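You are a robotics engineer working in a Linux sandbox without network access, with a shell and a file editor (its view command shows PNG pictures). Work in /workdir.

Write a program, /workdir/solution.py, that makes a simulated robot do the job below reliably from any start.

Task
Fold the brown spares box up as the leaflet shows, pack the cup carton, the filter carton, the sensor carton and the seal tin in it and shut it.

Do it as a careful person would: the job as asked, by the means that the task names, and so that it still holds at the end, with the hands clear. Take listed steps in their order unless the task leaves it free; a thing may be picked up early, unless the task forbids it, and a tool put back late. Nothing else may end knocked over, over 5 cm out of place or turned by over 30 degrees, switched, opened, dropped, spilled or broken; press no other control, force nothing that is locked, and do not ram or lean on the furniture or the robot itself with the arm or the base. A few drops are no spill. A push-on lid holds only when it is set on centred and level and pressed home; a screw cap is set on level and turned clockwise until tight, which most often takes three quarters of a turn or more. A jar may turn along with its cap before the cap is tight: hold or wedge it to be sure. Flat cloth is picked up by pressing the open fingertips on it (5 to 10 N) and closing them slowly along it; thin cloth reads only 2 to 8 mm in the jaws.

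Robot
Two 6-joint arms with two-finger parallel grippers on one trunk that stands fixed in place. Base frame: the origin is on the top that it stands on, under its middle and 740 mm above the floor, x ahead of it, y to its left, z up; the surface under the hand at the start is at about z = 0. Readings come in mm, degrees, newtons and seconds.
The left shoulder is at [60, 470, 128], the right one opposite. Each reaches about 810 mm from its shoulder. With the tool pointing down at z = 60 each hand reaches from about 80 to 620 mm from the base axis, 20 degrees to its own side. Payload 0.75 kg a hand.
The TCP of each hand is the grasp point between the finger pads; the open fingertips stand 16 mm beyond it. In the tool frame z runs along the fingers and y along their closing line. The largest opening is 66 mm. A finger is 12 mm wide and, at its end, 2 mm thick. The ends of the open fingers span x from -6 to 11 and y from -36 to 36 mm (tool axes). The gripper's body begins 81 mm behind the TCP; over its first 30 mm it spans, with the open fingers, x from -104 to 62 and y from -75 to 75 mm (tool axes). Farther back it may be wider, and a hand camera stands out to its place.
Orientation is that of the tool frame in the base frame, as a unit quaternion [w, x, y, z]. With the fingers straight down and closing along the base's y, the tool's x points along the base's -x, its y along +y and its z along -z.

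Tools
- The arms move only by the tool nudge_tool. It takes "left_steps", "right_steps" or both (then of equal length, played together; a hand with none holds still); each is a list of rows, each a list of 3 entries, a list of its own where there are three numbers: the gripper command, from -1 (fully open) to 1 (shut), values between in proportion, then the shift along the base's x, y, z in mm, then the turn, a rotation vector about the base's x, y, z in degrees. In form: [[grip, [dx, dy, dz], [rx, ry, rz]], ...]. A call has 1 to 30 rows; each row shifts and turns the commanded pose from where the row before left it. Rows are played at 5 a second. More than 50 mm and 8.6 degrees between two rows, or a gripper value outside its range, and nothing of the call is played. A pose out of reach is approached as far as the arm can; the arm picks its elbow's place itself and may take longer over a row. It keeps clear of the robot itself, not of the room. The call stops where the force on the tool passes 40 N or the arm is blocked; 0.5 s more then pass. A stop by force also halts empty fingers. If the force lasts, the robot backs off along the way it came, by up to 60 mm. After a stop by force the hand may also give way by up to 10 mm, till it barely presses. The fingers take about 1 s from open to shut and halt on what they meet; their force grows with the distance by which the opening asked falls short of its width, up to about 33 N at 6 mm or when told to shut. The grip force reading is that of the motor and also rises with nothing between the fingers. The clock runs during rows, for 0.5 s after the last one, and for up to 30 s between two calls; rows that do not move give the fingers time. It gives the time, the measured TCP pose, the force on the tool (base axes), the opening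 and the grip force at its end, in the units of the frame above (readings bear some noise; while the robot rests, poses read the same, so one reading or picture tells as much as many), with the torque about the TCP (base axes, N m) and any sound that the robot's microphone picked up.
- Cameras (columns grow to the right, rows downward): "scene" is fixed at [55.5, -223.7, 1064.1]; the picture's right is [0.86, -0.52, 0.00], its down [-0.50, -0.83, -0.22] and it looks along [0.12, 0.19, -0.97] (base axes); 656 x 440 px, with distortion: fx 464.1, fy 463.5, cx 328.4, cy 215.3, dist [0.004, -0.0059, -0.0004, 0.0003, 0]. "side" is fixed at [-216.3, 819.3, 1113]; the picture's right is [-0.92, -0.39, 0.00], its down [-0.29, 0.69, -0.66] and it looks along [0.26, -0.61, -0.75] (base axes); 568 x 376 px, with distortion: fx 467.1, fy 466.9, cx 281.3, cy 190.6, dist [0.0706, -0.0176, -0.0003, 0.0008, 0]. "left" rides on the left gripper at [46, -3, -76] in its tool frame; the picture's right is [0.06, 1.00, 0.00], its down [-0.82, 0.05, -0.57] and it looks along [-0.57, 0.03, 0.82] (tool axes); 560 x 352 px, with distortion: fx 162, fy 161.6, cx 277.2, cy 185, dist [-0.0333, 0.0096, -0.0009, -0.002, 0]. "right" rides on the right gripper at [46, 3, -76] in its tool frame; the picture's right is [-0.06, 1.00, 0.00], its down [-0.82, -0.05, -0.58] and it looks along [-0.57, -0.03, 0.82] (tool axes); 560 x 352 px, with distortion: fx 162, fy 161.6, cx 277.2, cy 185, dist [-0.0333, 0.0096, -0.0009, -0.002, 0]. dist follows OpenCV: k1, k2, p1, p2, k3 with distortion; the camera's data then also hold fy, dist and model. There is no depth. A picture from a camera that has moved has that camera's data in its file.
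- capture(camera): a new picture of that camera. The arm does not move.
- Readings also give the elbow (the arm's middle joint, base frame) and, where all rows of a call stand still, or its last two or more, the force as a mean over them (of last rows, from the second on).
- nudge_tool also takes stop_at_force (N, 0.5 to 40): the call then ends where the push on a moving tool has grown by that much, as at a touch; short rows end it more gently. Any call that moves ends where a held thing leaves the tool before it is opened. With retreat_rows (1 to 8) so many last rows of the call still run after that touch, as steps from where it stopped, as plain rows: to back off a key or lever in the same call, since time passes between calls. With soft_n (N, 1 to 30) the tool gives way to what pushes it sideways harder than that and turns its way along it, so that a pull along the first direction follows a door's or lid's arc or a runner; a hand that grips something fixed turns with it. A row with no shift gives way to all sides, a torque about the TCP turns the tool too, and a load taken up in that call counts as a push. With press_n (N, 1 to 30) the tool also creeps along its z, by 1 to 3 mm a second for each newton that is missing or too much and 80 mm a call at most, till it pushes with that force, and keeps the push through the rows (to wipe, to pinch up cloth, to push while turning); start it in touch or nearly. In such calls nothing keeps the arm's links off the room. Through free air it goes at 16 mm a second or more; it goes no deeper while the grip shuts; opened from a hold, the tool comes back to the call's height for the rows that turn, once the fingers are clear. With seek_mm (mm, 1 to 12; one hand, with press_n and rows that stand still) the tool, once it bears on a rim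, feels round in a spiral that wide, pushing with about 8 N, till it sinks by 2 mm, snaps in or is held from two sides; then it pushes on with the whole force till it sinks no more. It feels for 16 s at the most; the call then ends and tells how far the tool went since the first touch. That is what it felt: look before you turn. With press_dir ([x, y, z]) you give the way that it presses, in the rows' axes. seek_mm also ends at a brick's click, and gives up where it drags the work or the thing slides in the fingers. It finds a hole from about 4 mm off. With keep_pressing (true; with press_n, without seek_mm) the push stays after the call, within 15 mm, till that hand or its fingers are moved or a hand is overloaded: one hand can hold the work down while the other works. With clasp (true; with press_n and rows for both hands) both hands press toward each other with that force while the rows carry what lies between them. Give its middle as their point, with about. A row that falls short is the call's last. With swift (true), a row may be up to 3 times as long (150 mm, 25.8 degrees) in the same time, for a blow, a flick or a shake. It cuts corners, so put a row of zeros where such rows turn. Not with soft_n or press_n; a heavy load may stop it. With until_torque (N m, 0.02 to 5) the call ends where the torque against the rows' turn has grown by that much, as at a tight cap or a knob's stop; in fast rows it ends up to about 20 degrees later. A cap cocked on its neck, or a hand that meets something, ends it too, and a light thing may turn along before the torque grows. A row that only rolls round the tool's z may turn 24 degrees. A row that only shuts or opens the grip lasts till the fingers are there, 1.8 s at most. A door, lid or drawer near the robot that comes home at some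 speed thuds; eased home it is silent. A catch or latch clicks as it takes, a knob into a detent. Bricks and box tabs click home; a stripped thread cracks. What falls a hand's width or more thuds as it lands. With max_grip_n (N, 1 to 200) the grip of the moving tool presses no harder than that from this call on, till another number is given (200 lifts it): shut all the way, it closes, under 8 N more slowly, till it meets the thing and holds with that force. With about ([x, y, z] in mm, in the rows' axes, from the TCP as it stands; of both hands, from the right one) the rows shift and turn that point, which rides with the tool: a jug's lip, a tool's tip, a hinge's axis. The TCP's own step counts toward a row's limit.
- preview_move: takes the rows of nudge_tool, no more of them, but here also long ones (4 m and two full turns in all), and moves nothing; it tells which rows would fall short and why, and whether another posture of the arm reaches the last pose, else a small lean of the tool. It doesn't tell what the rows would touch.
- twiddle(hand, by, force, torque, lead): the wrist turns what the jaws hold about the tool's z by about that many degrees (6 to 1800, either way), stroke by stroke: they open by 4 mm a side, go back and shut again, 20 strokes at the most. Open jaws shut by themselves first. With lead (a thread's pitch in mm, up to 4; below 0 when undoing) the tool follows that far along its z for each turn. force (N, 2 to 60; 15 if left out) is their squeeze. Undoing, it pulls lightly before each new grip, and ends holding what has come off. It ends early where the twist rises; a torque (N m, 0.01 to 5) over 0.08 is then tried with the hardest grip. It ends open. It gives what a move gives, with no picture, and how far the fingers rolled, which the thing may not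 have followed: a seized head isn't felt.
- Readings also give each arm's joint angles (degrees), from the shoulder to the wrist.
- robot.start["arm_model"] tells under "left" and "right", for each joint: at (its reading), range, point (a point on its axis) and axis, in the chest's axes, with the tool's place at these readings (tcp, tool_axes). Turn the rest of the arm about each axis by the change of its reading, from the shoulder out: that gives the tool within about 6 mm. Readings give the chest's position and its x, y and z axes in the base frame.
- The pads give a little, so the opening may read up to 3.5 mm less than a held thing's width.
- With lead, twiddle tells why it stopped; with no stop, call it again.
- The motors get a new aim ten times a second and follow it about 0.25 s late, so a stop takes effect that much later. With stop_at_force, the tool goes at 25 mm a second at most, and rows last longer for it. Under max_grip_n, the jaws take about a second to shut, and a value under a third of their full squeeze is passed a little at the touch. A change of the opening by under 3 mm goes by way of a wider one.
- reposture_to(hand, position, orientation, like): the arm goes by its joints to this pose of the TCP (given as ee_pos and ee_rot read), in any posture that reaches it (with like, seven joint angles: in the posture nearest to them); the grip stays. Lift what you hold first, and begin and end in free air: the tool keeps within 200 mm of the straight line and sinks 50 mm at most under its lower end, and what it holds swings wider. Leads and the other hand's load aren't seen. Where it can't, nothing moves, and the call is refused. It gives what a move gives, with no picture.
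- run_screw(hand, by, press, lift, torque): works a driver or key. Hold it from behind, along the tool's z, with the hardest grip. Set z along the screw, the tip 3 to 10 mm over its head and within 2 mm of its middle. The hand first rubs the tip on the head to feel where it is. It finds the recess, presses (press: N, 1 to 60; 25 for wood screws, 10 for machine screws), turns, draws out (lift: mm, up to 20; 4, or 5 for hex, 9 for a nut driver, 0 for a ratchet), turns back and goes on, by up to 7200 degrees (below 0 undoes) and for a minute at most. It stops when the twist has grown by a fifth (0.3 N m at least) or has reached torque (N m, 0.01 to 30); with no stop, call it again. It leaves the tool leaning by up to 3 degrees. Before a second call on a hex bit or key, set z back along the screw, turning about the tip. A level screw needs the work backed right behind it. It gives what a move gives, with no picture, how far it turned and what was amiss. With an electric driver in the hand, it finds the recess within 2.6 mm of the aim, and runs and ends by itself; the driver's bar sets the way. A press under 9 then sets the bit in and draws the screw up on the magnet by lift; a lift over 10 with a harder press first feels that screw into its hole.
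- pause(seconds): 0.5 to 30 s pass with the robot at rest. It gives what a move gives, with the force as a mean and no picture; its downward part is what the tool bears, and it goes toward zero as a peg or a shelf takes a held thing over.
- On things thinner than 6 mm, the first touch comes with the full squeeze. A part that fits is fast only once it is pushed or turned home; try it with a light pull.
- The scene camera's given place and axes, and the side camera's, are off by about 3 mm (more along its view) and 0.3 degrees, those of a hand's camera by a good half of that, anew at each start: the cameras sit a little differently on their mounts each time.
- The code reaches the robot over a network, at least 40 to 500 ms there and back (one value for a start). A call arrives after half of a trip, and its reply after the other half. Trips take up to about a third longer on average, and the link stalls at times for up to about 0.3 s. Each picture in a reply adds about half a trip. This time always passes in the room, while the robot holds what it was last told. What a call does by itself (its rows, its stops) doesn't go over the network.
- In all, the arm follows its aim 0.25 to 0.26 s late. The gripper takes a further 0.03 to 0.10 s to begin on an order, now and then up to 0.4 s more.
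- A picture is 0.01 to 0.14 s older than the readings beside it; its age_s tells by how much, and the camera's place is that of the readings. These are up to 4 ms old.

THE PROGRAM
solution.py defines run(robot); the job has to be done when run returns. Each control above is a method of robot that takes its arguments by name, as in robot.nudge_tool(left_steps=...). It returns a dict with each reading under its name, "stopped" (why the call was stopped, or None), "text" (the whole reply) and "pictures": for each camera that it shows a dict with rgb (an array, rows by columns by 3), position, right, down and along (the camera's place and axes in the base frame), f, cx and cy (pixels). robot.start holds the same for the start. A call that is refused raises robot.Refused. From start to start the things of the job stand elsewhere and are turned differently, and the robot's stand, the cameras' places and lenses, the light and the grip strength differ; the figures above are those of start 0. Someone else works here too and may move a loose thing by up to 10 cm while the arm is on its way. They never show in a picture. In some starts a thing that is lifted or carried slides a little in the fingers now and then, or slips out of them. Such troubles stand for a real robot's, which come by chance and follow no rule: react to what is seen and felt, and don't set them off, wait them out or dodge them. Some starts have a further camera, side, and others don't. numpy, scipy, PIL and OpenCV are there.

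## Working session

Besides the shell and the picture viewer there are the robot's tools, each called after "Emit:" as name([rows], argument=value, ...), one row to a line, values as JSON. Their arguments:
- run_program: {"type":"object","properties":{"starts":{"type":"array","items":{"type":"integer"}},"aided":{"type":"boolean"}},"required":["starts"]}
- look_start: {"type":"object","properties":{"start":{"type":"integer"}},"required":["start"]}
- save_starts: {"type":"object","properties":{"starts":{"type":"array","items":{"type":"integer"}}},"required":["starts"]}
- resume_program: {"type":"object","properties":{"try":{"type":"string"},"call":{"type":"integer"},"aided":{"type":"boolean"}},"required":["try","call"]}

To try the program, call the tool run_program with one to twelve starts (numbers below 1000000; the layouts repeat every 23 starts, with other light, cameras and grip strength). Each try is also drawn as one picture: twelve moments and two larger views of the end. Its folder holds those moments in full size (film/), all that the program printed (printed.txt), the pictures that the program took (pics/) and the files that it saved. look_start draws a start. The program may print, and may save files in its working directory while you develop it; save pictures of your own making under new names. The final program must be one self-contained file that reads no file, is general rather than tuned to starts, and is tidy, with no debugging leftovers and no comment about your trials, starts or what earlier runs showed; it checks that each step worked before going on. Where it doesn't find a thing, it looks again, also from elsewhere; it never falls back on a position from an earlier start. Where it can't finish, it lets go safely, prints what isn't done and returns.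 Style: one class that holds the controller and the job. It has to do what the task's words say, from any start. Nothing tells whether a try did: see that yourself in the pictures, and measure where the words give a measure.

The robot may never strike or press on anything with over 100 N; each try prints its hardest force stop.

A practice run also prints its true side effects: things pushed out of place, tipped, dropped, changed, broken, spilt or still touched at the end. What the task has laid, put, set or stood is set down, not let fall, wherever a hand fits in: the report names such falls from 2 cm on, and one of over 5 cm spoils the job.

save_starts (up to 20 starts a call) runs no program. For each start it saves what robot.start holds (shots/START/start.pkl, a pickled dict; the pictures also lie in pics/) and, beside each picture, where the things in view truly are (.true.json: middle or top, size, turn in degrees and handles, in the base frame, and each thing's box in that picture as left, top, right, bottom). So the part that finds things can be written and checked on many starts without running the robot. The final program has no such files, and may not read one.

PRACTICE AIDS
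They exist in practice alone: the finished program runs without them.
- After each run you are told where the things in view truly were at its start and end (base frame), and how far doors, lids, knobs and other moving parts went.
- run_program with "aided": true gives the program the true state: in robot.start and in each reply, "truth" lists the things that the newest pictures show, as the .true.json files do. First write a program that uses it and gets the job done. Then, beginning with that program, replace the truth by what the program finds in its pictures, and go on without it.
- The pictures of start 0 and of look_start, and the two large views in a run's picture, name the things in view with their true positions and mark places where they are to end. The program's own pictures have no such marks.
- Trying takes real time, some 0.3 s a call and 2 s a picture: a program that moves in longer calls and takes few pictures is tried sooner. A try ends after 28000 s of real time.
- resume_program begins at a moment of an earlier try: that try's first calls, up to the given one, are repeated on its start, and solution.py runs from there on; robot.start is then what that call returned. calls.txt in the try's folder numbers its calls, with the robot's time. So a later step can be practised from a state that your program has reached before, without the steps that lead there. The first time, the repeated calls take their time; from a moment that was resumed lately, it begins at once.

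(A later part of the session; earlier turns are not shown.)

```bash
cd /workdir && cat src/d_zseat.py src/d_room.py
```

```text
    # ------------------------------------------------------------------ getting ready

    def begin(self):
        """Finds out which way the blank lies, and takes over the arms where they stand."""
        pictures = self.robot.start["pictures"]
        share, pose = self.find_box([self.view_of(name, pictures[name]) for name in self.fixed])
        self.mirrored = bool(np.cos(np.radians(pose[2])) < 0.0)
        self.read(self.robot.start)
        views = [self.view_of(name, pictures[name]) for name in self.fixed]
        self.assume({"box": self.find_box(views)[1]})
        self.find_leaflet(views[0])
        for hand in HANDS:
            self.reposture(hand, self.joints[hand] - np.radians([0.0, 2.0, 0.0, 0.0, 0.0, 0.0]))
        self.park()
        views = [self.capture(name) for name in self.fixed]
        share, pose = self.find_box(views)
        if share < 0.4 or abs(pose[2]) > 90.0:
            raise Trouble("the flat blank is not to be seen")
        self.assume({"box": pose})
        self.fit(views)
        self.find_leaflet(views[0])
        self.survey(views)

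    def park(self):
        """Swings both arms aside, the one that is farther in first."""
        for hand in sorted(HANDS, key=lambda hand: -self.goal[hand][0]):
            self.withdraw(hand, 20.0)

    def survey(self, views, names=SPARES, least=0.66):
        """Looks for spares all over the table, in one picture after the other."""
        for name in names:
            any(self.find_spare(name, view, np.array([170.0, -170.0]), 320.0, least) for view in views)

    def calibrate(self, hand):
        """Looks at the blank from a few postures, to learn where the hand truly is for its readings."""
        views = []
        for u, tilt, roll in ((0.0, 25, 75), (50.0, 8, 0), (20.0, 20, -75), (20.0, 30, 20)):
            spot = (u, 20.0 - 80.0 * SIGN[hand])
            stop = Stop(np.array([*spot, 125.0]), self.homeward(hand, spot, tilt, 0, roll), 0, OPENING)
            if len(views) < 3 and self.swept(hand, [stop])[1] > 25.0:
                self.travel(hand, self.posture(hand, stop), OPENING)
                views.append(self.capture(hand))
                self.see_fingers(views[-1])
        self.withdraw(hand, 20.0)
        if not views or self.look() > 10.0:
            raise Trouble("the blank could not be looked at from near by")
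        kept = (self.state, self.cover)
        self.fit(views, (30, 22, 15, 10, 6, 4, 3, 2))
        if self.mismatch(views) > 0.04 + 0.02 * self.tries:
            self.state, self.cover = kept
            raise Trouble(f"the {self.real(hand)} hand's pictures do not suit the blank")

    def gaps(self, corners, pose):
        """How far these corners of the box would stay, at a pose, from the pole, the tray and the leaflet."""
        points = corners @ about(2, np.radians(pose[2])).T + [*pose[:2], 0.0]
        gaps = [np.hypot(points[:, 0], points[:, 1]).min() - 50.0]
        gaps += [np.linalg.norm(points[:, :2] - middle, axis=1).min() - 55.0
                 for name, (middle, *_) in self.spares.items() if name not in self.packed and not self.in_box(name)]
        return np.array(gaps + [self.off_leaflet(points).min()])

    def seat(self, stage):
        """The pose near the best one for a stage of the work that leaves room to the things around."""
        best, yaws = SEATS[stage]
        corners = np.array([[*corner, 0.0] for name in PANELS for corner in self.outline(name)])
        if self.clicks:
            corners = corners[(corners[:, 1] > 69.0) | (np.abs(corners[:, :2]) < [97.0, 72.0]).all(1)]

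        def cost(pose):
            return 6.0 * np.square(np.maximum(18.0 - self.gaps(corners, pose), 0.0)).sum() + self.offset(pose, np.array(best)) ** 2

        return min(map(np.array, product(np.arange(175.0, 221.0, 5.0), best[1] + np.arange(-15.0, 21.0, 5.0), yaws)), key=cost)

    def make_room(self, hand, plans):
        """Where all of these plans are cramped, brings the box to the nearest pose that gives one of them room."""
        start, best = self.state[SLOT["box"]].copy(), (0.0, None)
        corners = self.placed(self.frames(local=True))[0]

        def room(pose):
            self.assume({"box": pose})
            return max(self.swept(hand, plan)[1] for plan in plans)

        if room(start) > 4.0:
            return
        shifts = product(range(-24, 25, 12), range(-30, 31, 15), range(-15, 26, 5))
        for pose in sorted((start + shift for shift in shifts), key=lambda pose: self.offset(pose, start)):
            if best[0] < 16.0 and pose[0] < 222.0 and self.gaps(corners, pose).min() > 6.0 and room(pose - [0, 0, 2.5]) > best[0]:
                best = max(best, (min(room(pose - [0, 0, 2.5]), room(pose + [0, 0, 2.5])), pose), key=lambda entry: entry[0])
        self.assume({"box": start})
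        self.log("make_room", start, best)
        if best[1] is not None:
            self.bring_box(best[1], 6.0)

    def slide_blank(self, target):
        """Presses on the blank with both hands and slides it to a pose."""
        start, ways = self.state[SLOT["box"]].copy(), []
        for hand, spots in (("left", product((60.0, 0.0), (220.0, 160.0, 100.0, 50.0))), ("right", product((40.0,), (-150.0, -95.0, -45.0, 0.0)))):
            holds = self.holds(hand, spots, [{}])
            self.assume({"box": target})
            ends = [self.swept(hand, [stop, stop._replace(point=stop.point - 60.0 * stop.rotation[:, 2])])[1] for stop, _, _ in holds]
            self.assume({"box": start})
            ways.append([(stop, balls, min(room, end)) for (stop, balls, room), end in zip(holds, ends) if min(room, end) > 0.0])
        room, *stops = max(((min(left[2], right[2], self.apart(left[1], right[1]), 15.0) + 0.01 * (left[0].point[1] - right[0].point[1]),
                             left[0], right[0]) for left, right in product(*ways)), key=lambda entry: entry[0], default=(-np.inf,))
        self.log("slide", np.round(room), [stop.point for stop in stops])
        if room < 0.0:
            return
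        for hand, stop in zip(HANDS, stops):
            self.hold(hand, stop, 17.0)
        for pose in np.linspace(start, target, int(self.offset(start, target) / 25.0) + 2)[1:]:
            before = [self.place(*stop[:4])[0] for stop in stops]
            self.assume({"box": pose})
            ways = [self.box_pose()[1].T @ unit(self.place(*stop[:4])[0] - old) for stop, old in zip(stops, before)]
            self.move_both(*[stop._replace(push=5.0 * way - [0.0, 0.0, 17.0]) for stop, way in zip(stops, ways)], 6.0)
        for hand in HANDS:
            self.let_go(hand)

    def draw_box(self, target):
        """Pinches the front wall and draws the box to a pose."""
        def plan(closing):
            pinch = Stop(np.array([0.0, -68.2, 28.0]), lean(0, 0, [0, closing, 0]), 0, 0.0)
            return [pinch._replace(point=pinch.point + [0.0, 0.0, 50.0], opening=34.0), pinch._replace(opening=34.0), pinch]

        self.withdraw("left")
        stops = self.prepare("right", plan)
        self.move("right", stops[1:2], 15.0, True)
        self.move("right", stops[2:] * 4)
        self.check_grip("right", "front wall", 10.0)
        self.assume({"box": target})
        self.move("right", stops[2:], 9.0)
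        self.release("right", 34.0)

    def bring_box(self, target, tolerance):
        """Brings the box to a pose, unless it is as near to it as the tolerance."""
        for limit in (tolerance, min(tolerance + 4.0, 11.0), 14.0):
            if self.offset(self.state[SLOT["box"]], target) < limit:
                return
            (self.draw_box if self.clicks else self.slide_blank)(target)
            self.loosen(box=[8.0, 8.0, 4.0])
            self.look("right")
        if self.offset(self.state[SLOT["box"]], target) > 25.0:
            raise Trouble("the box does not slide into place")

    # ------------------------------------------------------------------ room to move

    def balls(self, hand, q, opening):
        """Middles and radii of balls that enclose a hand and its arm, the fingers' first."""
        position, rotation = self.tool(hand, q)
        shoulder, elbow, wrist = self.chain(hand, q)[2][1:4]
        own = self.hand_balls(opening)
        crank = shoulder + about(2, SIGN[hand] * q[0]) @ about(1, q[1]) @ [0.0, 0.0, 300.0]
        links = np.vstack([np.linspace(wrist, elbow, 7)[1:], np.linspace(crank, shoulder, 5)[:-1]])
        return np.vstack([position + own[:, :3] @ rotation.T, links]), np.concatenate([own[:, 3], np.full(len(links), 36.0)])

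    @staticmethod
    def apart(one, other):
        """Least distance between the balls of the two arms, less what the robot itself keeps between them."""
        return (cdist(one[0], other[0]) - one[1][:, None] - other[1]).min() - 8.0

    def off_card(self, balls, frames):
        """Least distance of balls from these panels of the box."""
        least = np.inf
        for name, (shift, rotation) in frames.items():
            local, corners = (balls[0] - shift) @ rotation, self.outline(name)
            sides = np.roll(corners, -1, 0) - corners
            beside = ((local[:, None, :2] - corners) * unit(sides[:, ::-1] * [1, -1])).sum(2).max(1)
            above = np.abs(local[:, 2] - CARD / 2) - CARD / 2
            least = min(least, (np.hypot(np.maximum(beside, 0.0), np.maximum(above, 0.0)) - balls[1]).min())
        return least

    def off_leaflet(self, points):
        """How far each of these points is from the leaflet."""
        if self.leaflet is None:
            return np.full(len(points), np.inf)
        local = (points - self.leaflet[0]) @ self.leaflet[1]
        return np.linalg.norm(local - np.clip(local, [-210.0, 0.0, -200.0], [210.0, 305.0, 0.0]), axis=1)

    def off_room(self, balls):
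        """Least distance of an arm's balls from the wall, the camera's pole, the leaflet and, but for the fingers, the table and the spares."""
        middles, radii = balls
        pole = np.hypot(middles[:, 0], middles[:, 1])
        gaps = [590.0 + middles[:, 1], pole - 22.0, self.off_leaflet(middles),
                np.hypot(np.maximum(pole - 48.0, 0.0), np.maximum(middles[:, 2] - 35.0, 0.0))]
        below = [middles[:, 2]] + [np.hypot(np.maximum(np.linalg.norm(middles[:, :2] - middle, axis=1) - 32.0, 0.0),
                                            np.maximum(middles[:, 2] - 26.0, 0.0)) for middle, *_ in self.spares.values()]
        return min((np.min(gaps, 0) - radii).min(), (np.min(below, 0) - radii)[2 * len(FINGER):].min())

    def posture(self, hand, stop, anyway=False, near=UPRIGHT):
        """Joint readings for a stop; where it is out of reach None, unless they are wanted anyway."""
        position, rotation = self.place(*stop[:4])
        q = self.solve(hand, position, rotation, near)
        return q if anyway or self.within_reach(q) and np.linalg.norm(self.tool(hand, q)[0] - position) < 0.5 else None

    def swept(self, hand, stops):
        """The arm's balls at each of these stops and the room that it keeps; none where they cannot be reached one from the other."""
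        swept, room, q = [], np.inf, None
        for stop in stops:
            before, q = q, self.posture(hand, stop, near=UPRIGHT if q is None else q)
            if q is None or before is not None and np.abs(q - before).max() > 2.5:
                return [], -np.inf
            swept.append(self.balls(hand, q, stop.opening))
            room = min(room, self.off_room(swept[-1]), 2.0 * np.degrees(ENDS[5, 1] - np.abs(q[[3, 5]]).max()))
        return swept, room

    def travel(self, hand, q, opening=None):
        """Takes an arm to these joint readings by the shortest of a few ways that is clear of everything."""
        opening = self.grip[hand] if opening is None else opening
        other, frames = self.balls(OTHER[hand], self.joints[OTHER[hand]], self.width[OTHER[hand]]), self.frames()

        def room(posture):
            balls = self.balls(hand, posture, opening)
            return min(self.apart(balls, other), self.off_room(balls), self.off_card(balls, frames), balls[0][:, 2].min())

        def moved(posture, back, shift):
            position, rotation = self.chain(hand, posture)[:2]
            return self.inverse(hand, position - back * rotation[:, 2] + shift, rotation, posture)

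        start, chance = self.goal[hand], np.random.default_rng(0)
        ways = [[]] + [[moved(start, a, [0, 0, b]), moved(q, c, [0, 0, d])] for a, b, c, d in (
            (0, 40, 0, 40), (0, 0, 80, 0), (80, 0, 0, 0), (0, 90, 0, 0), (0, 0, 0, 90), (60, 0, 80, 0), (0, 90, 0, 90), (0, 150, 0, 150))]
        for count in range(150):
            ends = [moved(end, chance.uniform(0, 120), chance.uniform([-70, -70, 0], [70, 70, 120])) for end in (start, q)]
            middle = np.append(REST[:3], ends[count % 2][3:]) + chance.normal(0.0, 0.15, 6)
            ways.append([ends[0], middle, ends[1]] if count % 3 == 2 else ends)
        wanted, best = min(18.0, room(start) - 1.0, room(q) - 1.0), (-np.inf, None)
        ends_clear = self.within_reach(start) and self.within_reach(q)
        for way in filter(lambda way: all(map(self.within_reach, way)), ways):
            legs, least = list(zip([start] + way, way + [q])), np.inf
            for posture in chance.permutation([a + (b - a) * share for a, b in legs for share in
                                               np.linspace(0.0, 1.0, int(np.abs(b - a) @ [22, 22, 22, 8, 8, 5]) + 2)]):
                least = min(least, room(posture) if posture[2] < 2.2 or self.within_reach(posture) or not ends_clear else -20.0)
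                if least <= best[0]:
                    break
            best = max(best, (least, legs), key=lambda entry: entry[0])
            if least >= wanted:
                break
        if best[0] < min(room(start) - 1.0, -3.0):
            raise Trouble(f"no clear way for the {self.real(hand)} arm")
        self.pushing[hand] = np.zeros(3)
        self.play({hand: [(posture, opening, np.zeros(3)) for a, b in best[1] for posture in self.swing(hand, a, b)]}, True)

    # ------------------------------------------------------------------ holding the box down

    def let_go(self, hand):
        """Takes a hand off the card that it holds down."""
        if hand in self.holding:
            stop = self.holding.pop(hand)
            stop = stop._replace(point=self.fingertip(hand))
            self.move(hand, [stop, stop._replace(point=stop.point + [0.0, 0.0, 8.0])], 4.0)
            self.move(hand, [stop._replace(point=stop.point + [0.0, 0.0, 8.0] - 55.0 * stop.rotation[:, 2])], 25.0, True)

    def set_down(self, hand):
        """Puts back on the table what a hand has lifted, if it still has hold of it."""
        stops = self.way_down.pop(hand, None)
        if stops and self.gripping(hand):
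            self.move(hand, stops, 6.0)

    def gripping(self, hand):
        return self.width[hand] > self.grip[hand] + 0.6

    def release(self, hand, opening=30.0):
        """Opens the fingers where they are and draws them back."""
        self.relax(hand)
        stop = self.here(hand, opening)
        self.move(hand, [stop, stop], max_grip_n=200)
        self.move(hand, [stop._replace(point=stop.point - 55.0 * stop.rotation[:, 2])], 20.0, True)

    def withdraw(self, hand, waist=52.0):
        self.let_go(hand)
        self.travel(hand, np.array([np.radians(waist), *REST[1:5], np.clip(self.goal[hand][5], -1.6, 1.6)]))

    def off_shapes(self, balls, shapes):
        """Least distance of an arm, but for its fingertips, from the walls of the box in each of these shapes."""
        keep = np.arange(len(balls[1])) % len(FINGER) + np.arange(len(balls[1])) // (2 * len(FINGER)) * 9 > 0
        walls = [{name: frame for name, frame in self.frames(self.shaped(shape)).items() if frame[1][2, 2] < 0.99} for shape in shapes]
        return min(self.off_card((balls[0][keep], balls[1][keep]), frames) for frames in walls)

    def homeward(self, hand, spot, tilt, swing, roll):
        """Orientation of a tool over a spot whose body leans toward the arm's foot, or by the swing to one side of it."""
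        origin, yaw = self.box_pose()
        home = yaw.T @ ([60.0, -470.0 * SIGN[hand], 0.0] - origin)
        bearing = np.degrees(np.arctan2(home[1] - spot[1], home[0] - spot[0]))
        return turn([0, 0, bearing + swing]) @ turn([0, tilt, 0]) @ turn([0, 0, roll - swing]) @ turn([180, 0, 0])

    def holds(self, hand, spots, shapes):
        """Ways in which a hand can press on one of these spots with its shut fingers: (stop, balls, room)."""
        found, flat = [], {name: frame for name, frame in self.frames(local=True).items() if frame[1][2, 2] > 0.99}
        spots = [spot for spot in spots if self.off_card((np.array([[*spot, CARD]]), np.zeros(1)), flat) < 3.0]
        for spot, tilt, swing, roll in product(spots, (15, 25, 35), (0, -40, 40), (0, -45, 45, -90, 90, -135, 135)):
            stop = Stop(np.array([*spot, CARD + 0.1 * tilt]), self.homeward(hand, spot, tilt, swing, roll), 0, 0.0)
            swept, room = self.swept(hand, [stop._replace(point=stop.point - 60.0 * stop.rotation[:, 2]), stop])
            if swept:
                found.append((stop, swept[1], min(room, self.off_shapes(swept[0], [{}]), self.off_shapes(swept[1], shapes))))
        return found

    def choose(self, hand, plans, spots, shapes):
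        """The key of the first plan with ample room, else of that with the most, and the other hand's hold for it if it needs a new one."""
        helper, options = OTHER[hand], []
        for key, plan in plans.items():
            swept, room = self.swept(hand, plan)
            if swept:
                room = min(room, 3.0 * self.off_card(swept[0], self.frames()))
                options.append((key, tuple(map(np.concatenate, zip(*swept))), room))

        def best(holds):
            return max(((min(room, hold_room, self.apart(balls, hold_balls), 20.0) - 2.0 * np.log1p(rank), key, stop)
                        for rank, (key, balls, room) in enumerate(options) for stop, hold_balls, hold_room in holds),
                       key=lambda entry: entry[0], default=(-np.inf, None, None))

        room, key, stop = best([(None, self.balls(helper, self.joints[helper], self.width[helper]), np.inf)])
        if spots and not (helper in self.holding and room > 8.0 and cdist([self.fingertip(helper)[:2]], spots).min() < 12.0):
            room, key, stop = best(self.holds(helper, spots, shapes))
        self.log("choose", hand, np.round(room), key, stop and stop.point[:2])
        if room < -5.0:
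            raise Trouble(f"the {self.real(hand)} hand has no room for its work")
        return key, stop

    def hold(self, hand, stop, force=22.0):
        """Presses the card down with the shut fingers and stays there."""
        self.let_go(hand)
        self.travel(hand, self.posture(hand, stop._replace(point=stop.point - 60.0 * stop.rotation[:, 2]), True), 0.0)
        self.move(hand, [stop._replace(point=stop.point + [0.0, 0.0, 8.0])], 20.0)
        self.move(hand, [stop, stop._replace(push=(0.0, 0.0, -force))], 4.0)
        self.holding[hand] = stop

    def approach(self, hand, plan, options=((1,), (-1,)), spots=(), shapes=({},)):
        """Picks among a plan's options, has the other hand hold the card down at one of the spots, goes to
        the plan's start and looks from there. Gives the option."""
        if spots:
            self.make_room(hand, [plan(*option) for option in options])
        option, hold = self.choose(hand, {option: plan(*option) for option in options}, spots, shapes)
        if hold:
            self.withdraw(hand)
            self.hold(OTHER[hand], hold)
        self.let_go(hand)
        first = plan(*option)[0]
        self.travel(hand, self.posture(hand, first, True), first.opening)
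        if self.look(hand) > 25.0:
            raise Trouble("the box has moved")
        return option

    def prepare(self, hand, plan, *choices):
        """Approaches a plan and gives its stops for what was seen from there."""
        return plan(*self.approach(hand, plan, *choices))

    def check_grip(self, hand, what, width=CARD):
        """Makes sure that the jaws hold something of this width."""
        if not max(width - 4.5, 0.6) < self.width[hand] < width + 4.0:
            raise Trouble(f"the {self.real(hand)} hand does not hold the {what}")
```

```bash
cd /workdir && cat src/f_lid.py; sed -n 140,200p runs/058_start172/out.txt | grep -v "look for" | cut -c1-160
```

```text
    # ------------------------------------------------------------------ the lid

    def raise_back(self):
        """Tips the box forward to get at the flap, then pulls the back wall up by it."""
        def plan(closing):
            def at(back, lid, flap, opening=0.0, away=0.0, pull=0.0):
                rotation = aim([0.0, -1.0, 0.0], np.array([0, 0, closing]))
                stop = Stop(np.array([50.0, 266.0 + away, 1.5]), rotation, 0, opening, (0.0, pull, 0.0))
                return self.carried("flap", stop, {"back": back, "lid": lid, "flap": flap})
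            first = [self.tipped(at(self.angle("back") - 1.0, self.angle("lid") - 1.0, self.angle("flap") + 22.0, opening, away), -72.0, 15.0)
                     for opening, away in ((OPENING, 60.0), (OPENING, 0.0), (0.0, 0.0))]
            return (first + [at(12, 14, 12)] + [at(*angles, pull=5.0) for angles in ((19, 22, 6), (30, 28, 6), (45, 30, 6), (62, 30, 0), (78, 30, -8))]
                    + [at(60, 24, 4), at(44, 16, 0), at(44, 16, 0, 40.0), at(44, 16, 0, 40.0, 60.0)])

        if self.angle("back") > 24.0:
            return
        for sign in "+-" if self.tries % 2 else "":
            self.fold_ear("back", sign)
        self.withdraw("right")
        stops = self.prepare("left", plan)
        self.tip_box("right", -72.0, 15.0)
        self.move("left", stops[1:2], 10.0, True)
        self.move("left", stops[2:3] * 4)
        self.check_grip("left", "flap")
        self.set_down("right")
        self.move("left", stops[3:9], 8.0)
        self.wait(6)
        self.check_grip("left", "flap")
        self.move("left", stops[9:], 12.0)
        self.assume({"back": 37.0, "lid": 14.0})
        self.release("right")
        self.look("left", doubtful=["back", "lid", "flap"])
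        if self.angle("back") < 24.0:
            raise Trouble("the back wall does not stay up")

    def behind_lid(self, closing, across, back, lid, away=0.0):
        """The upper finger bears on the lid; as the lid comes down, the lower one comes to lie on the back wall."""
        lever = max(np.interp(lid, [30.0, 66.0], [38.0, 58.0]), (60.0 - 48.0 * np.sin(np.radians(back))) / np.sin(np.radians(np.clip(back + lid, 30.0, 90.0))))
        tip = self.carried("lid", Stop(np.array([0.0, 119.5 + lever, -1.0]), np.eye(3), 0, 0.0), {"back": back, "lid": lid}).point
        rise, run = tip[2] - 40.0, 72.0 - tip[1]
        tilt = min(np.interp(back + lid, [60.0, 110.0], [54.0, 45.0]), np.degrees(np.arctan2(rise, run)))
        opening = np.clip(rise / np.sin(np.radians(tilt)), 56.0, 64.0)
        return Stop(tip + [0.0, away, 0.0], lean(across, tilt, [0, -closing, 0]), closing, opening)

    def back_plan(self, closing, across):
        """Pushes the back wall up against the ears."""
        back, lid = self.angle("back"), self.angle("lid")
        return ([self.behind_lid(closing, across, back, lid, away) for away in (50.0, 10.0)]
                + [self.behind_lid(closing, across, angle, lid) for angle in np.linspace(back, 92.0, 5)])

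    def square_back(self):
        stops = self.prepare("left", self.back_plan, LEANS, list(product((-30.0, 0.0, 30.0), (-20.0, -42.0))),
                             [{"back": 90.0, "lid": self.angle("lid") + 8.0}])
        self.move("left", stops[1:], 8.0)
        self.wait(6)
        self.move("left", stops[-2::-1], 12.0)
        self.assume({"back": 44.0})
        self.look("left", doubtful=["back", "lid"])
        if self.angle("back") < 30.0:
            raise Trouble("the back wall does not stay up")

    def fold_wing(self, sign):
        """Twists a wing past square by its top corner, then presses it nearly flat on the lid between the fingers."""
        name, s = "wing" + sign, float(sign + "1")
        spots = [(u, v) for u in (-30.0, 0.0, 30.0) for v in (0.0, 25.0)]

        def twisting(closing, tilt):
            rotation = aim([-s * np.sin(np.radians(tilt)), -np.cos(np.radians(tilt)), 0.0], np.array([0, 0, closing]))

            def at(angle, opening, back=0.0):
                return self.carried(name, Stop(np.array([116.0 * s, 213.0, 1.5]) - back * rotation[:, 2], rotation, 0, opening), {name: angle})
            now = self.angle(name)
            return ([at(now, 45.0, 55.0), at(now, 45.0), at(now, 0.0)] + [at(angle, 0.0) for angle in np.linspace(now, 143, 8)[1:]]
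                    + [at(110, 0.0), at(82, 0.0), at(82, 22.0), at(82, 22.0, 50.0)])

        def pressing(closing, tilt):
            def at(angle, extra=0.0, back=0.0):
                half = np.radians(90.0 - angle / 2)
                inward, across = np.array([-s * np.cos(half), 0.0, np.sin(half)]), np.array([s * np.sin(half), 0.0, np.cos(half)])
                rotation = aim(np.sin(np.radians(tilt)) * inward - [0.0, np.cos(np.radians(tilt)), 0.0], closing * across)
                reach = 30.0 - 6.0 * np.cos(np.radians(tilt)) * np.cos(half)
                point = np.array([92.0 * s, 208.0, 1.5]) + inward * (27.0 * np.cos(half) - 4.0) - back * rotation[:, 2]
                return self.carried("lid", Stop(point, rotation, 0, min(2 * reach * np.sin(half) + 3.0 + extra, OPENING)), {})
            now = self.angle(name)
            return ([at(now, 16.0, 48.0), at(now, 16.0)] + [at(angle) for angle in np.linspace(now, 168, 8)]
                    + [at(130, 4.0), at(100, 14.0), at(100, 14.0, 46.0)])

        if self.angle(name) < 74.0:
            self.twist("left", name, self.prepare("left", twisting, list(product((1, -1), (28, 36, 45))), spots), 83.0)
        stops = self.prepare("left", pressing, list(product((1, -1), (33, 42))), spots)
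        self.move("left", stops[1:2], 15.0, True)
        self.move("left", stops[2:10], 7.0)
        self.wait(7)
        self.move("left", stops[10:], 12.0)
        self.assume({name: 95.0})
        self.look("left", doubtful=[name])
        if self.angle(name) < 89.0:
            raise Trouble("a wing does not stay square")

    def fold_flap(self):
        """Twists the flap a little past square. It keeps enough spring to hold the shut lid."""
        def plan(closing, tilt):
            rotation = aim([np.sin(np.radians(tilt)), -np.cos(np.radians(tilt)), 0.0], np.array([0, 0, closing]))

            def at(angle, opening, away=0.0):
                give = np.interp(angle, [60.0, 105.0], [0.0, 5.0])
                stop = Stop(np.array([40.0, 268.0, 1.5]) - away * rotation[:, 2], rotation, 0, opening)
                return self.carried("flap", stop, {"flap": angle, "back": self.angle("back") - give, "lid": self.angle("lid") - give})
            now = self.angle("flap")
            return ([at(now, 50.0, 48.0), at(now, 50.0), at(now, 0.0)] + [at(angle, 0.0) for angle in np.linspace(now, 110, 8)[1:]]
                    + [at(85, 0.0), at(62, 0.0), at(62, 24.0), at(62, 24.0, 42.0)])

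        spots = list(product((0.0,) if self.packed else (-30.0, 0.0, 30.0), (-20.0, 10.0)))
        self.twist("left", "flap", self.prepare("left", plan, list(product((1, -1), (40, 25, -25, -40))), spots), 61.0)
        self.look("left", doubtful=["flap"])
        if self.angle("flap") < 48.0:
            raise Trouble("the flap does not stay bent")

    def on_flap(self, closing, across, lid, flap, away=0.0):
        """The shut fingers on the outer face of the flap."""
        tip = self.carried("flap", Stop(np.array([0.0, 280.0, -1.0]), np.eye(3), 0, 0.0), {"back": 89.0, "lid": lid, "flap": flap}).point
        rotation = lean(across, -45, [0, closing, 0])
        return Stop(tip - away * rotation[:, 2], rotation, 0, 0.0)

    def lid_felt(self, closing):
        """The lid's angle on the upright back wall, from where the left hand's upper finger bears on it."""
        _, y, z = self.fingertip("left", closing) - [0.0, 71.0, 49.5]
        return np.degrees(np.arctan2(z, y)) - 88.0

    def shut(self):
        """Pushes the lid most of the way down against a backstop, tucks the flap in and presses the lid home."""
        def backstop(closing, across):
            stop = Stop(np.array([0.0, -75.5, 28.0]), lean(across, -42, [closing, 0, 0]), 0, 50.0)
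            return [stop._replace(point=stop.point + shift) for shift in ([0.0, -45.0, 38.0], [0.0, -10.0, 0.0], 0.0)]

        def lowering(*option):
            return self.back_plan(*option) + [self.behind_lid(*option, 91.0, lid) for lid in (25, 40, 50, 70, 89)
                                              if lid > min(self.angle("lid"), 49.0)]

        def tucking(*option):
            lid, flap = self.angle("back") + self.angle("lid") - 90.0, self.angle("flap")
            return ([self.on_flap(*option, lid, flap, away) for away in (45.0, 5.0)]
                    + [self.on_flap(*option, lid, angle) for angle in np.linspace(flap + 5.0, 123.0, 6)]
                    + [self.on_flap(*option, angle, 123.0) for angle in np.linspace(lid, 79.0, 6)[1:]]
                    + [self.on_flap(*option, 79.0, 123.0, away) for away in (14.0, 45.0)])

        if self.angle("flap") < 48.0:
            self.fold_flap()
        self.withdraw("left")
        brace = self.prepare("right", backstop, LEANS)
        self.move("right", brace[1:], 8.0, True)
        option = self.approach("left", lowering, LEANS)
        self.move("left", lowering(*option)[1:-2], 7.0)
        asked = 50.0 + np.clip(61.0 - 2.0 * self.tries - self.lid_felt(option[0]), 0.0, 16.0)
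        self.move("left", [self.behind_lid(*option, 91.0, asked)], 4.0)
        self.move("right", brace[1::-1], 12.0, True)
        self.assume({"back": 90.5, "lid": self.lid_felt(option[0]), "back ear+": 90.0, "back ear-": 90.0})
        self.loosen(lid=[3.0])
        tuck = self.prepare("right", tucking, LEANS)
        lid = self.angle("back") + self.angle("lid") - 90.5
        if lid > 71.0:
            raise Trouble("the lid came down too far for the flap")
        self.move("right", tuck[1:2], 8.0, True)
        self.move("right", tuck[2:8], 3.0)
        for angle, stop in zip(np.linspace(asked, 81.0 - np.clip(lid - asked, 0.0, 8.0), 6)[1:], tuck[8:13]):
            self.move_both(self.behind_lid(*option, 91.0, angle), stop, 3.0)
        self.move("left", [self.behind_lid(*option, 91.0, 85.0 - np.clip(lid - asked, 0.0, 4.0))], 3.0)
        self.move("right", tuck[13:], 4.0)
        self.press_home(self.behind_lid(*option, 91.0, 89.0), tuck[-1])

    def press_home(self, left, right):
        """Pushes the tucked lid down with the left hand, looks at it, and presses its front edge home with the right hand."""
        self.move("left", [left], 3.0)
        self.wait(4)
        self.move("left", [left._replace(point=left.point + shift, opening=OPENING) for shift in ([0.0, 3.0, 10.0], [0.0, 25.0, 70.0])], 6.0)
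        self.assume({"back": 88.5, "lid": 92.0, "flap": 88.0})
        self.look("left", "right", doubtful=["lid", "flap"])
        if self.angle("back") + self.angle("lid") < 168.0 or self.angle("flap") < 65.0:
            raise Trouble("the lid is not shut")
        above, home = (right._replace(point=np.array([0.0, -42.0, height])) for height in (80.0, 50.0))
        self.move("right", [above], 12.0, True)
        self.move("right", [home, home._replace(push=(0.0, 0.0, -8.0))], 4.0)
        self.wait(4)
        height = self.fingertip("right")[2]
        self.move("right", [above], 6.0)
        if height > 62.0:
            raise Trouble("the lid does not go home")
[463]   look r [1.2 1.  1.8] moved 1 cpu 0.3 dbox [ 4.6 -1.3 -0.2] back 31/25 fe+ 86/90 be+ 75/81
[470] STEP 17 pack seal tin t 969 box [195.6   2.7   2.8]
[471] choose right 20.0 (1, -180, -90, 0, 0) None
[481]   look r [-0.7  5.3 -1.2] moved 6 cpu 0.3 dbox [ 5.4 -1.3 -0.1] back 31/25 fe+ 86/90 be+ 75/82
[488] STEP 18 shut t 1002 box [196.4  -3.3   2.9]
[489] choose right 20.0 (-1, 0) None
[493]   look r [ 2.1  1.2 -1.1] moved 0 cpu 0.5 dbox [ 5.4 -1.7 -0.1] 
[494] choose left 20.0 (-1, 0) None
[499]   look l [  3.3 -12.2  -2.3] moved 12 cpu 0.5 dbox [ 5.5 -2.5  0.4] back 30/26 lid 9/16 w- 105/101
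[500] STOP stopped in row 27 (left hand): the force on the tool passed its limit at 40 N (the readings are from after the [('shut', 23), ('move', 4)]
[500] TROUBLE stopped in row 27 (left hand): the force on the tool passed its limit at 40 N (the readings are from after the stop); the commanded pose is now th
[512]   look moved 10 cpu 1.4 dbox [ 3.  -0.9 -0.3] be+ 74/86 w- 105/101
[515] choose right 20.0 (-1, 0) None
[519]   look r [-2.8  0.9 -1.1] moved 1 cpu 0.5 dbox [ 3.6 -1.8 -0. ] be+ 74/86 be- 80/86
[520] choose left 20.0 (-1, 0) None
[524]   look l [  3.1 -12.1  -0.7] moved 12 cpu 0.5 dbox [ 3.9 -2.3 -0.6] be+ 74/85
[527] choose right 20.0 (1, 0) None
[531]   look r [1.5 8.8 1.2] moved 9 cpu 0.2 dbox [4.5 2.3 0.6] 
[549]   look l [ 4.6 -6.3 -2.7] r [ 2.1  9.5 -1.3] moved 11 cpu 1.4 dbox [3.  0.  0.3] back 90/67 lid 39/58 flap 150/78 w- 104/100
[549] TROUBLE the lid is not shut
[558]   look moved 3 cpu 2.3 dbox [ 3.6 -0.8 -0.2] flap 72/78
[561] choose right 20.0 (1,) None
[565]   look r [ 1.2 -0.2  0.1] moved 1 cpu 0.4 dbox [ 3.8 -1.6  0. ] flap 72/78 be- 90/86 w- 104/100
[574]   look r [-0.9  2.6  1.1] moved 3 cpu 0.4 dbox [ 4.1 -2.  -0.4] flap 72/78 be- 90/86 w- 104/100
[575] choose right 20.0 (-1, 0) None
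[579]   look r [-0.  -0.2  1.3] moved 0 cpu 0.5 dbox [ 4.5 -1.8 -0.4] flap 74/78 be- 90/86
[580] choose left 20.0 (-1, 0) None
[584]   look l [ 1.1 -4.1  2.8] moved 3 cpu 0.4 dbox [ 4.7 -1.7 -0.3] w- 104/100
[587] choose right 20.0 (1, 0) None
[591]   look r [-0.5 -1.   4.6] moved 2 cpu 0.2 dbox [ 4.3  0.1 -0.2] flap 73/78 w- 104/100
[609]   look l [-1.6 -2.3  1.5] r [-1.9 -3.  -3. ] moved 2 cpu 0.8 dbox [ 3.9 -2.1 -0.4] w- 104/100
[613]   done back 85/87 lid 86/92 flap 88/87
[620] END t 1237 dbox [ 4.9 -1.1 -0.4] 
```

```bash
cd /workdir && cat src/b_arm.py
```

```text
    # ------------------------------------------------------------------ kinematics

    @staticmethod
    def chain(hand, q):
        """Nominal pose of the TCP, with a point on each joint's axis and the axes."""
        s = SIGN[hand]
        shoulder = np.array([60.0, -470.0 * s, 128.0])
        r1 = about(2, s * q[0])
        r2 = r1 @ about(1, q[1])
        r3 = r2 @ about(1, q[2] - np.pi / 2)
        r4 = r3 @ about(0, s * q[3])
        r5 = r4 @ about(1, q[4])
        elbow = shoulder + r2 @ [60.0, 0.0, 300.0]
        wrist = elbow + 300.0 * r3[:, 0]
        points = np.array([shoulder, shoulder, elbow, wrist, wrist, wrist])
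        axes = np.array([s * r1[:, 2], r1[:, 1], r1[:, 1], s * r3[:, 0], r4[:, 1], s * r5[:, 0]])
        return wrist + 200.0 * r5[:, 0], r5 @ about(0, s * q[5]) @ FLANGE, points, axes

    @staticmethod
    def inverse(hand, position, rotation, near):
        """Nominal joint angles for a pose of the TCP, with the wrist as near as may be to the given angles."""
        s = SIGN[hand]
        wrist = position - 200.0 * rotation[:, 2] - [60.0, -470.0 * s, 128.0]
        upper, crank = np.hypot(60.0, 300.0), np.arctan2(60.0, 300.0)
        bend = np.arccos(np.clip((wrist @ wrist - upper ** 2 - 300.0 ** 2) / (600.0 * upper), -1.0, 1.0))
        waist = np.arctan2(wrist[1], wrist[0])
        lift = (np.arctan2(np.hypot(wrist[0], wrist[1]), wrist[2]) - crank
                - np.arctan2(300.0 * np.sin(bend), upper + 300.0 * np.cos(bend)))
        m = (about(2, waist) @ about(1, lift + bend + crank - np.pi / 2)).T @ rotation @ FLANGE.T
        options = [np.array([s * waist, lift, bend + crank, s * np.arctan2(k * m[1, 0], -k * m[2, 0]),
                             k * np.arccos(np.clip(m[0, 0], -1.0, 1.0)), s * np.arctan2(k * m[0, 1], k * m[0, 2])])
                   for k in (1, -1)]
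        q = min(options, key=lambda q: np.abs(q - near)[3:].sum())
        return near + (q - near + np.pi) % (2 * np.pi) - np.pi

    def moments(self, hand, q):
        """Lever of the arm's weight about each joint, as a share of what it is at full stretch."""
        position, rotation, points, axes = self.chain(hand, q)
        palm = position - 110.0 * rotation[:, 2]
        lever = np.cross(np.array([palm, (points[2] + points[3]) / 2, points[2]])[:, None] - points, [0, 0, -1.0])
        lever = (lever * axes).sum(2)
        return np.array([lever[:, 1].sum() / 1450.0, lever[:2, 2].sum() / 540.0, lever[0, 4] / 90.0])

    def offsets(self, hand, q, state):
        mine = state[SLOT[hand]]
        offset = mine[:6].copy()
        offset[[1, 2, 4]] += mine[12:15] * self.moments(hand, q)
        foot = np.array([60.0, -470.0 * SIGN[hand], 0.0])
        rotation = turn(mine[9:12])
        return np.radians(offset), foot + mine[6:9] - rotation @ foot, rotation

    def tool(self, hand, q=None, state=None):
        """True pose of the TCP at these joint readings."""
        q = self.joints[hand] if q is None else q
        offset, shift, tilt = self.offsets(hand, q, self.state if state is None else state)
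        position, rotation = self.chain(hand, q + offset)[:2]
        return shift + tilt @ position, tilt @ rotation

    def solve(self, hand, position, rotation, near):
        """Joint readings at which the TCP truly has this pose."""
        q = near
        for _ in range(2):
            offset, shift, tilt = self.offsets(hand, q, self.state)
            q = self.inverse(hand, tilt.T @ (position - shift), tilt.T @ rotation, q + offset) - offset
        return q

    @staticmethod
    def hand_balls(opening):
        return np.vstack([(FINGER + [0, opening / 2, 0, 0]) * [1, side, 1, 1] for side in (1, -1)] + [PALM])

    def within_reach(self, q):
        """Whether the joints can stand like this, with the open hand as far from the arm's foot as the robot keeps it."""
        if np.any(q < LIMITS[:, 0]) or np.any(q > LIMITS[:, 1]):
            return False
        (position, rotation), own = self.chain("left", q)[:2], self.hand_balls(OPENING)
        x, y, z = (position + own[:, :3] @ rotation.T - [53.0, 477.0, 67.0]).T
        gaps = np.hypot(np.maximum(np.hypot(x, y) - 99.0, 0.0), np.maximum(z, 0.0)) - own[:, 3]
        return bool((gaps > np.where(own[:, 2] > -30.0, 23.0, 30.0)).all())

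    # ------------------------------------------------------------------ talking to the robot

    def real(self, hand):
        """The robot's own name for a hand or a camera."""
        return HANDS[1 - HANDS.index(hand)] if self.mirrored and hand in HANDS else hand

    def read(self, reply):
        flip = MIRROR if self.mirrored else np.eye(3)
        for hand in HANDS:
            name = self.real(hand)
            rotation = Rotation.from_quat(np.roll(reply[name + "_ee_rot"], -1)).as_matrix()
            q = np.radians(np.delete(reply[name + "_joint angles"], 2))
            position, axes_now, points, axes = self.chain(hand, q)
            slopes = np.vstack([np.cross(axes, position - points).T / 0.1, np.degrees(axes.T) / 0.14, np.degrees(np.eye(6)) / 0.11])
            misses = np.concatenate([(flip @ reply[name + "_ee_pos"] - position) / 0.1,
                                     turn_of(flip @ rotation @ flip @ axes_now.T) / 0.14, np.zeros(6)])
            self.joints[hand] = q + np.linalg.lstsq(slopes, misses, rcond=None)[0]
            self.width[hand] = reply[name + "_grip_width"]
            self.force[hand] = flip @ reply[name + "_contact_force"]
        self.clicks += reply["text"].count("click")

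    def reposture(self, hand, q):
        """Goes to these joint readings by the joints; afterwards the commanded pose is known exactly."""
        flip = MIRROR if self.mirrored else np.eye(3)
        position, rotation = self.chain(hand, q)[:2]
        quaternion = np.roll(Rotation.from_matrix(flip @ rotation @ flip).as_quat(), 1)
        self.read(self.robot.reposture_to(hand=self.real(hand), position=(flip @ position).tolist(),
                                          orientation=quaternion.tolist(),
                                          like=np.insert(np.degrees(q), 2, 0.0).tolist()))
        self.order[hand] = q.copy()
        self.goal[hand] = self.joints[hand].copy()
        self.way[hand] = np.zeros(6)

    def friction(self, hand, q, way):
        """By how much each joint's command has to lead it to keep it moving this way."""
        lag = self.lag[hand].copy()
        lag[:, 1] -= np.array([0.3, 2.45]) * self.moments(hand, q)[0]
        return np.radians(lag[0] * (1 + way) / 2 + lag[1] * (1 - way) / 2)

    def at_ease(self, hand):
        """The command under which an arm stays where it is and pushes on nothing."""
        return self.joints[hand] + self.friction(hand, self.joints[hand], np.zeros(6))

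    def yielding(self, hand, q, push):
        """By how much each joint's command has to lead it for the fingertips to push with this force."""
        position, rotation, points, axes = self.chain(hand, q)
        torque = np.cross(axes, position + rotation @ TIP - points) @ push / 1000.0
        return torque / STIFFNESS

    def row_for(self, hand, q, opening, push):
        """The robot's rows for one entry of a track, with each joint's command leading it by its friction and by the push."""
        flip = MIRROR if self.mirrored else np.eye(3)
        lead = self.yielding(hand, q, push)
        change = np.degrees(q + lead - self.goal[hand] - self.lead[hand])
        self.way[hand] = np.clip(self.way[hand] + change / 0.06, -1.0, 1.0)
        order = q + lead + self.friction(hand, q, self.way[hand])
        before, after = self.chain(hand, self.order[hand]), self.chain(hand, order)
        shift, twist = flip @ (after[0] - before[0]), turn_of(flip @ after[1] @ before[1].T @ flip)
        parts = int(max(np.linalg.norm(shift) / 49.0, np.linalg.norm(twist) / 8.5)) + 1
        self.goal[hand], self.lead[hand], self.order[hand], self.grip[hand] = q, lead, order, opening
        return [[float(np.clip(1.0 - 2.0 * opening / OPENING, -1.0, 1.0)), (shift / parts).tolist(), (twist / parts).tolist()]] * parts

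    def play(self, tracks, free=False, again=4, **options):
        """Plays tracks of (joint readings, opening, push); moves through free air teach the joints' friction."""
        before_all = dict(self.joints)
        rows, entries = {hand: [] for hand in tracks}, []
        for index in range(max(map(len, tracks.values()))):
            new = {hand: self.row_for(hand, *track[min(index, len(track) - 1)]) for hand, track in tracks.items()}
            count = max(map(len, new.values()))
            for hand, mine in new.items():
                rows[hand] += mine + [[mine[0][0], [0.0] * 3, [0.0] * 3]] * (count - len(mine))
            entries += [index] * count
        for first in range(0, len(entries), 30):
            reply = self.robot.nudge_tool(**{self.real(hand) + "_steps": mine[first:first + 30] for hand, mine in rows.items()}, **options)
            self.read(reply)
            if reply["stopped"] or "out of reach" in reply["text"]:
                self.order.update({hand: self.at_ease(hand) for hand in (HANDS if reply["stopped"] else tracks)})
                if not again or "left the tool" not in str(reply["stopped"]):
                    self.goal, self.pushing = dict(self.joints), {hand: np.zeros(3) for hand in HANDS}
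                    raise Trouble(reply["stopped"] or "a pose was out of reach")
                row = re.search(r"row (\d+)", reply["stopped"])
                done = entries[min(first + (int(row[1]) if row else 30), len(entries)) - 1]
                rest = {hand: [(self.goal[hand], self.grip[hand], self.pushing[hand])] for hand in HANDS}
                rest.update({hand: track[min(done, len(track) - 1):] for hand, track in tracks.items()})
                return self.play(rest, False, again - 1, **options)
        for hand in tracks if free else ():
            short = np.degrees(self.goal[hand] - self.joints[hand])
            moved = np.degrees(np.abs(self.joints[hand] - before_all[hand])) > 0.1
            for row, way in enumerate((1, -1)):
                self.lag[hand][row] += 0.6 * np.clip(short, -0.6, 0.6) * (self.way[hand] == way) * (moved | (short * way > 0))

    # ------------------------------------------------------------------ moves

    def box_pose(self, state=None):
        x, y, yaw = (self.state if state is None else state)[SLOT["box"]]
        return np.array([x, y, 0.0]), about(2, np.radians(yaw))

    def place(self, point, rotation, finger=0, opening=0.0):
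        """Pose of the TCP that brings a fingertip (+1, -1; 0 for the middle) to a point of the box frame."""
        origin, yaw = self.box_pose()
        return origin + yaw @ (point - rotation @ (TIP + [0.0, finger * opening / 2, 0.0])), yaw @ rotation

    def fingertip(self, hand, finger=0):
        """Where a fingertip is, in the box frame."""
        origin, yaw = self.box_pose()
        position, rotation = self.tool(hand)
        return yaw.T @ (position + rotation @ (TIP + [0.0, finger * self.width[hand] / 2, 0.0]) - origin)

    def here(self, hand, opening):
        """The stop at which a hand stands."""
        return Stop(self.fingertip(hand), self.box_pose()[1].T @ self.tool(hand, self.goal[hand])[1], 0, opening)

    def wait(self, seconds):
        self.read(self.robot.pause(seconds=seconds))

    def relax(self, hand):
        """Takes all push off an arm where it stands."""
        self.goal[hand], self.lead[hand], self.way[hand], self.pushing[hand] = self.joints[hand], np.zeros(6), np.zeros(6), np.zeros(3)
        self.play({hand: [(self.goal[hand], self.grip[hand], self.pushing[hand])] * 2})

    def track(self, hand, stops, step=12.0):
        """Rows through stops of (pose, opening, push in the base frame), in straight lines of the fingertips."""
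        q, opening, push = self.goal[hand], self.grip[hand], self.pushing[hand]
        position, rotation = self.tool(hand, q)
        rows = []
        for (new_position, new_rotation), new_opening, new_push in stops:
            tip, new_tip = position + rotation @ TIP, new_position + new_rotation @ TIP
            swing = turn_of(new_rotation @ rotation.T)
            count = int(max(np.linalg.norm(new_tip - tip) / step, np.linalg.norm(swing) / min(6.5, step / 2),
                            abs(new_opening - opening) / 14.0, np.linalg.norm(new_push - push) / 2.5)) + 1
            for share in np.arange(1, count + 1) / count:
                now = turn(swing * share) @ rotation
                q = np.clip(self.solve(hand, tip + (new_tip - tip) * share - now @ TIP, now, q), *ENDS.T)
                rows.append((q, opening + (new_opening - opening) * share, push + (new_push - push) * share))
            position, rotation, opening, push = new_position, new_rotation, new_opening, new_push
        self.pushing[hand] = push
        return rows

    def move(self, hand, stops, step=12.0, free=False, **options):
        """Goes through stops of (point, rotation, finger, opening, push), all in the box frame."""
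        yaw = self.box_pose()[1]
        stops = [(self.place(*stop[:4]), stop.opening, yaw @ stop.push) for stop in stops]
        self.play({hand: self.track(hand, stops, step)}, free, **options)

    def move_both(self, left, right, step=12.0):
        """Takes each hand to a stop, both in the same time."""
        yaw = self.box_pose()[1]
        tracks = {hand: self.track(hand, [(self.place(*stop[:4]), stop.opening, yaw @ stop.push)], step)
                  for hand, stop in zip(HANDS, (left, right))}
        count = max(map(len, tracks.values()))
        self.play({hand: [track[index * len(track) // count] for index in range(count)] for hand, track in tracks.items()})

    def swing(self, hand, start, end):
        """Joint readings for the rows that take the joints straight from one posture to another."""
        poses = [self.chain(hand, start + (end - start) * share) for share in np.linspace(0.0, 1.0, 13)]
        count = int(12 * max(max(np.linalg.norm(b[0] - a[0]) / 30.0, np.linalg.norm(turn_of(b[1] @ a[1].T)) / 6.5)
                             for a, b in zip(poses, poses[1:]))) + 1
        return [start + (end - start) * share for share in np.arange(1, count + 1) / count]
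```

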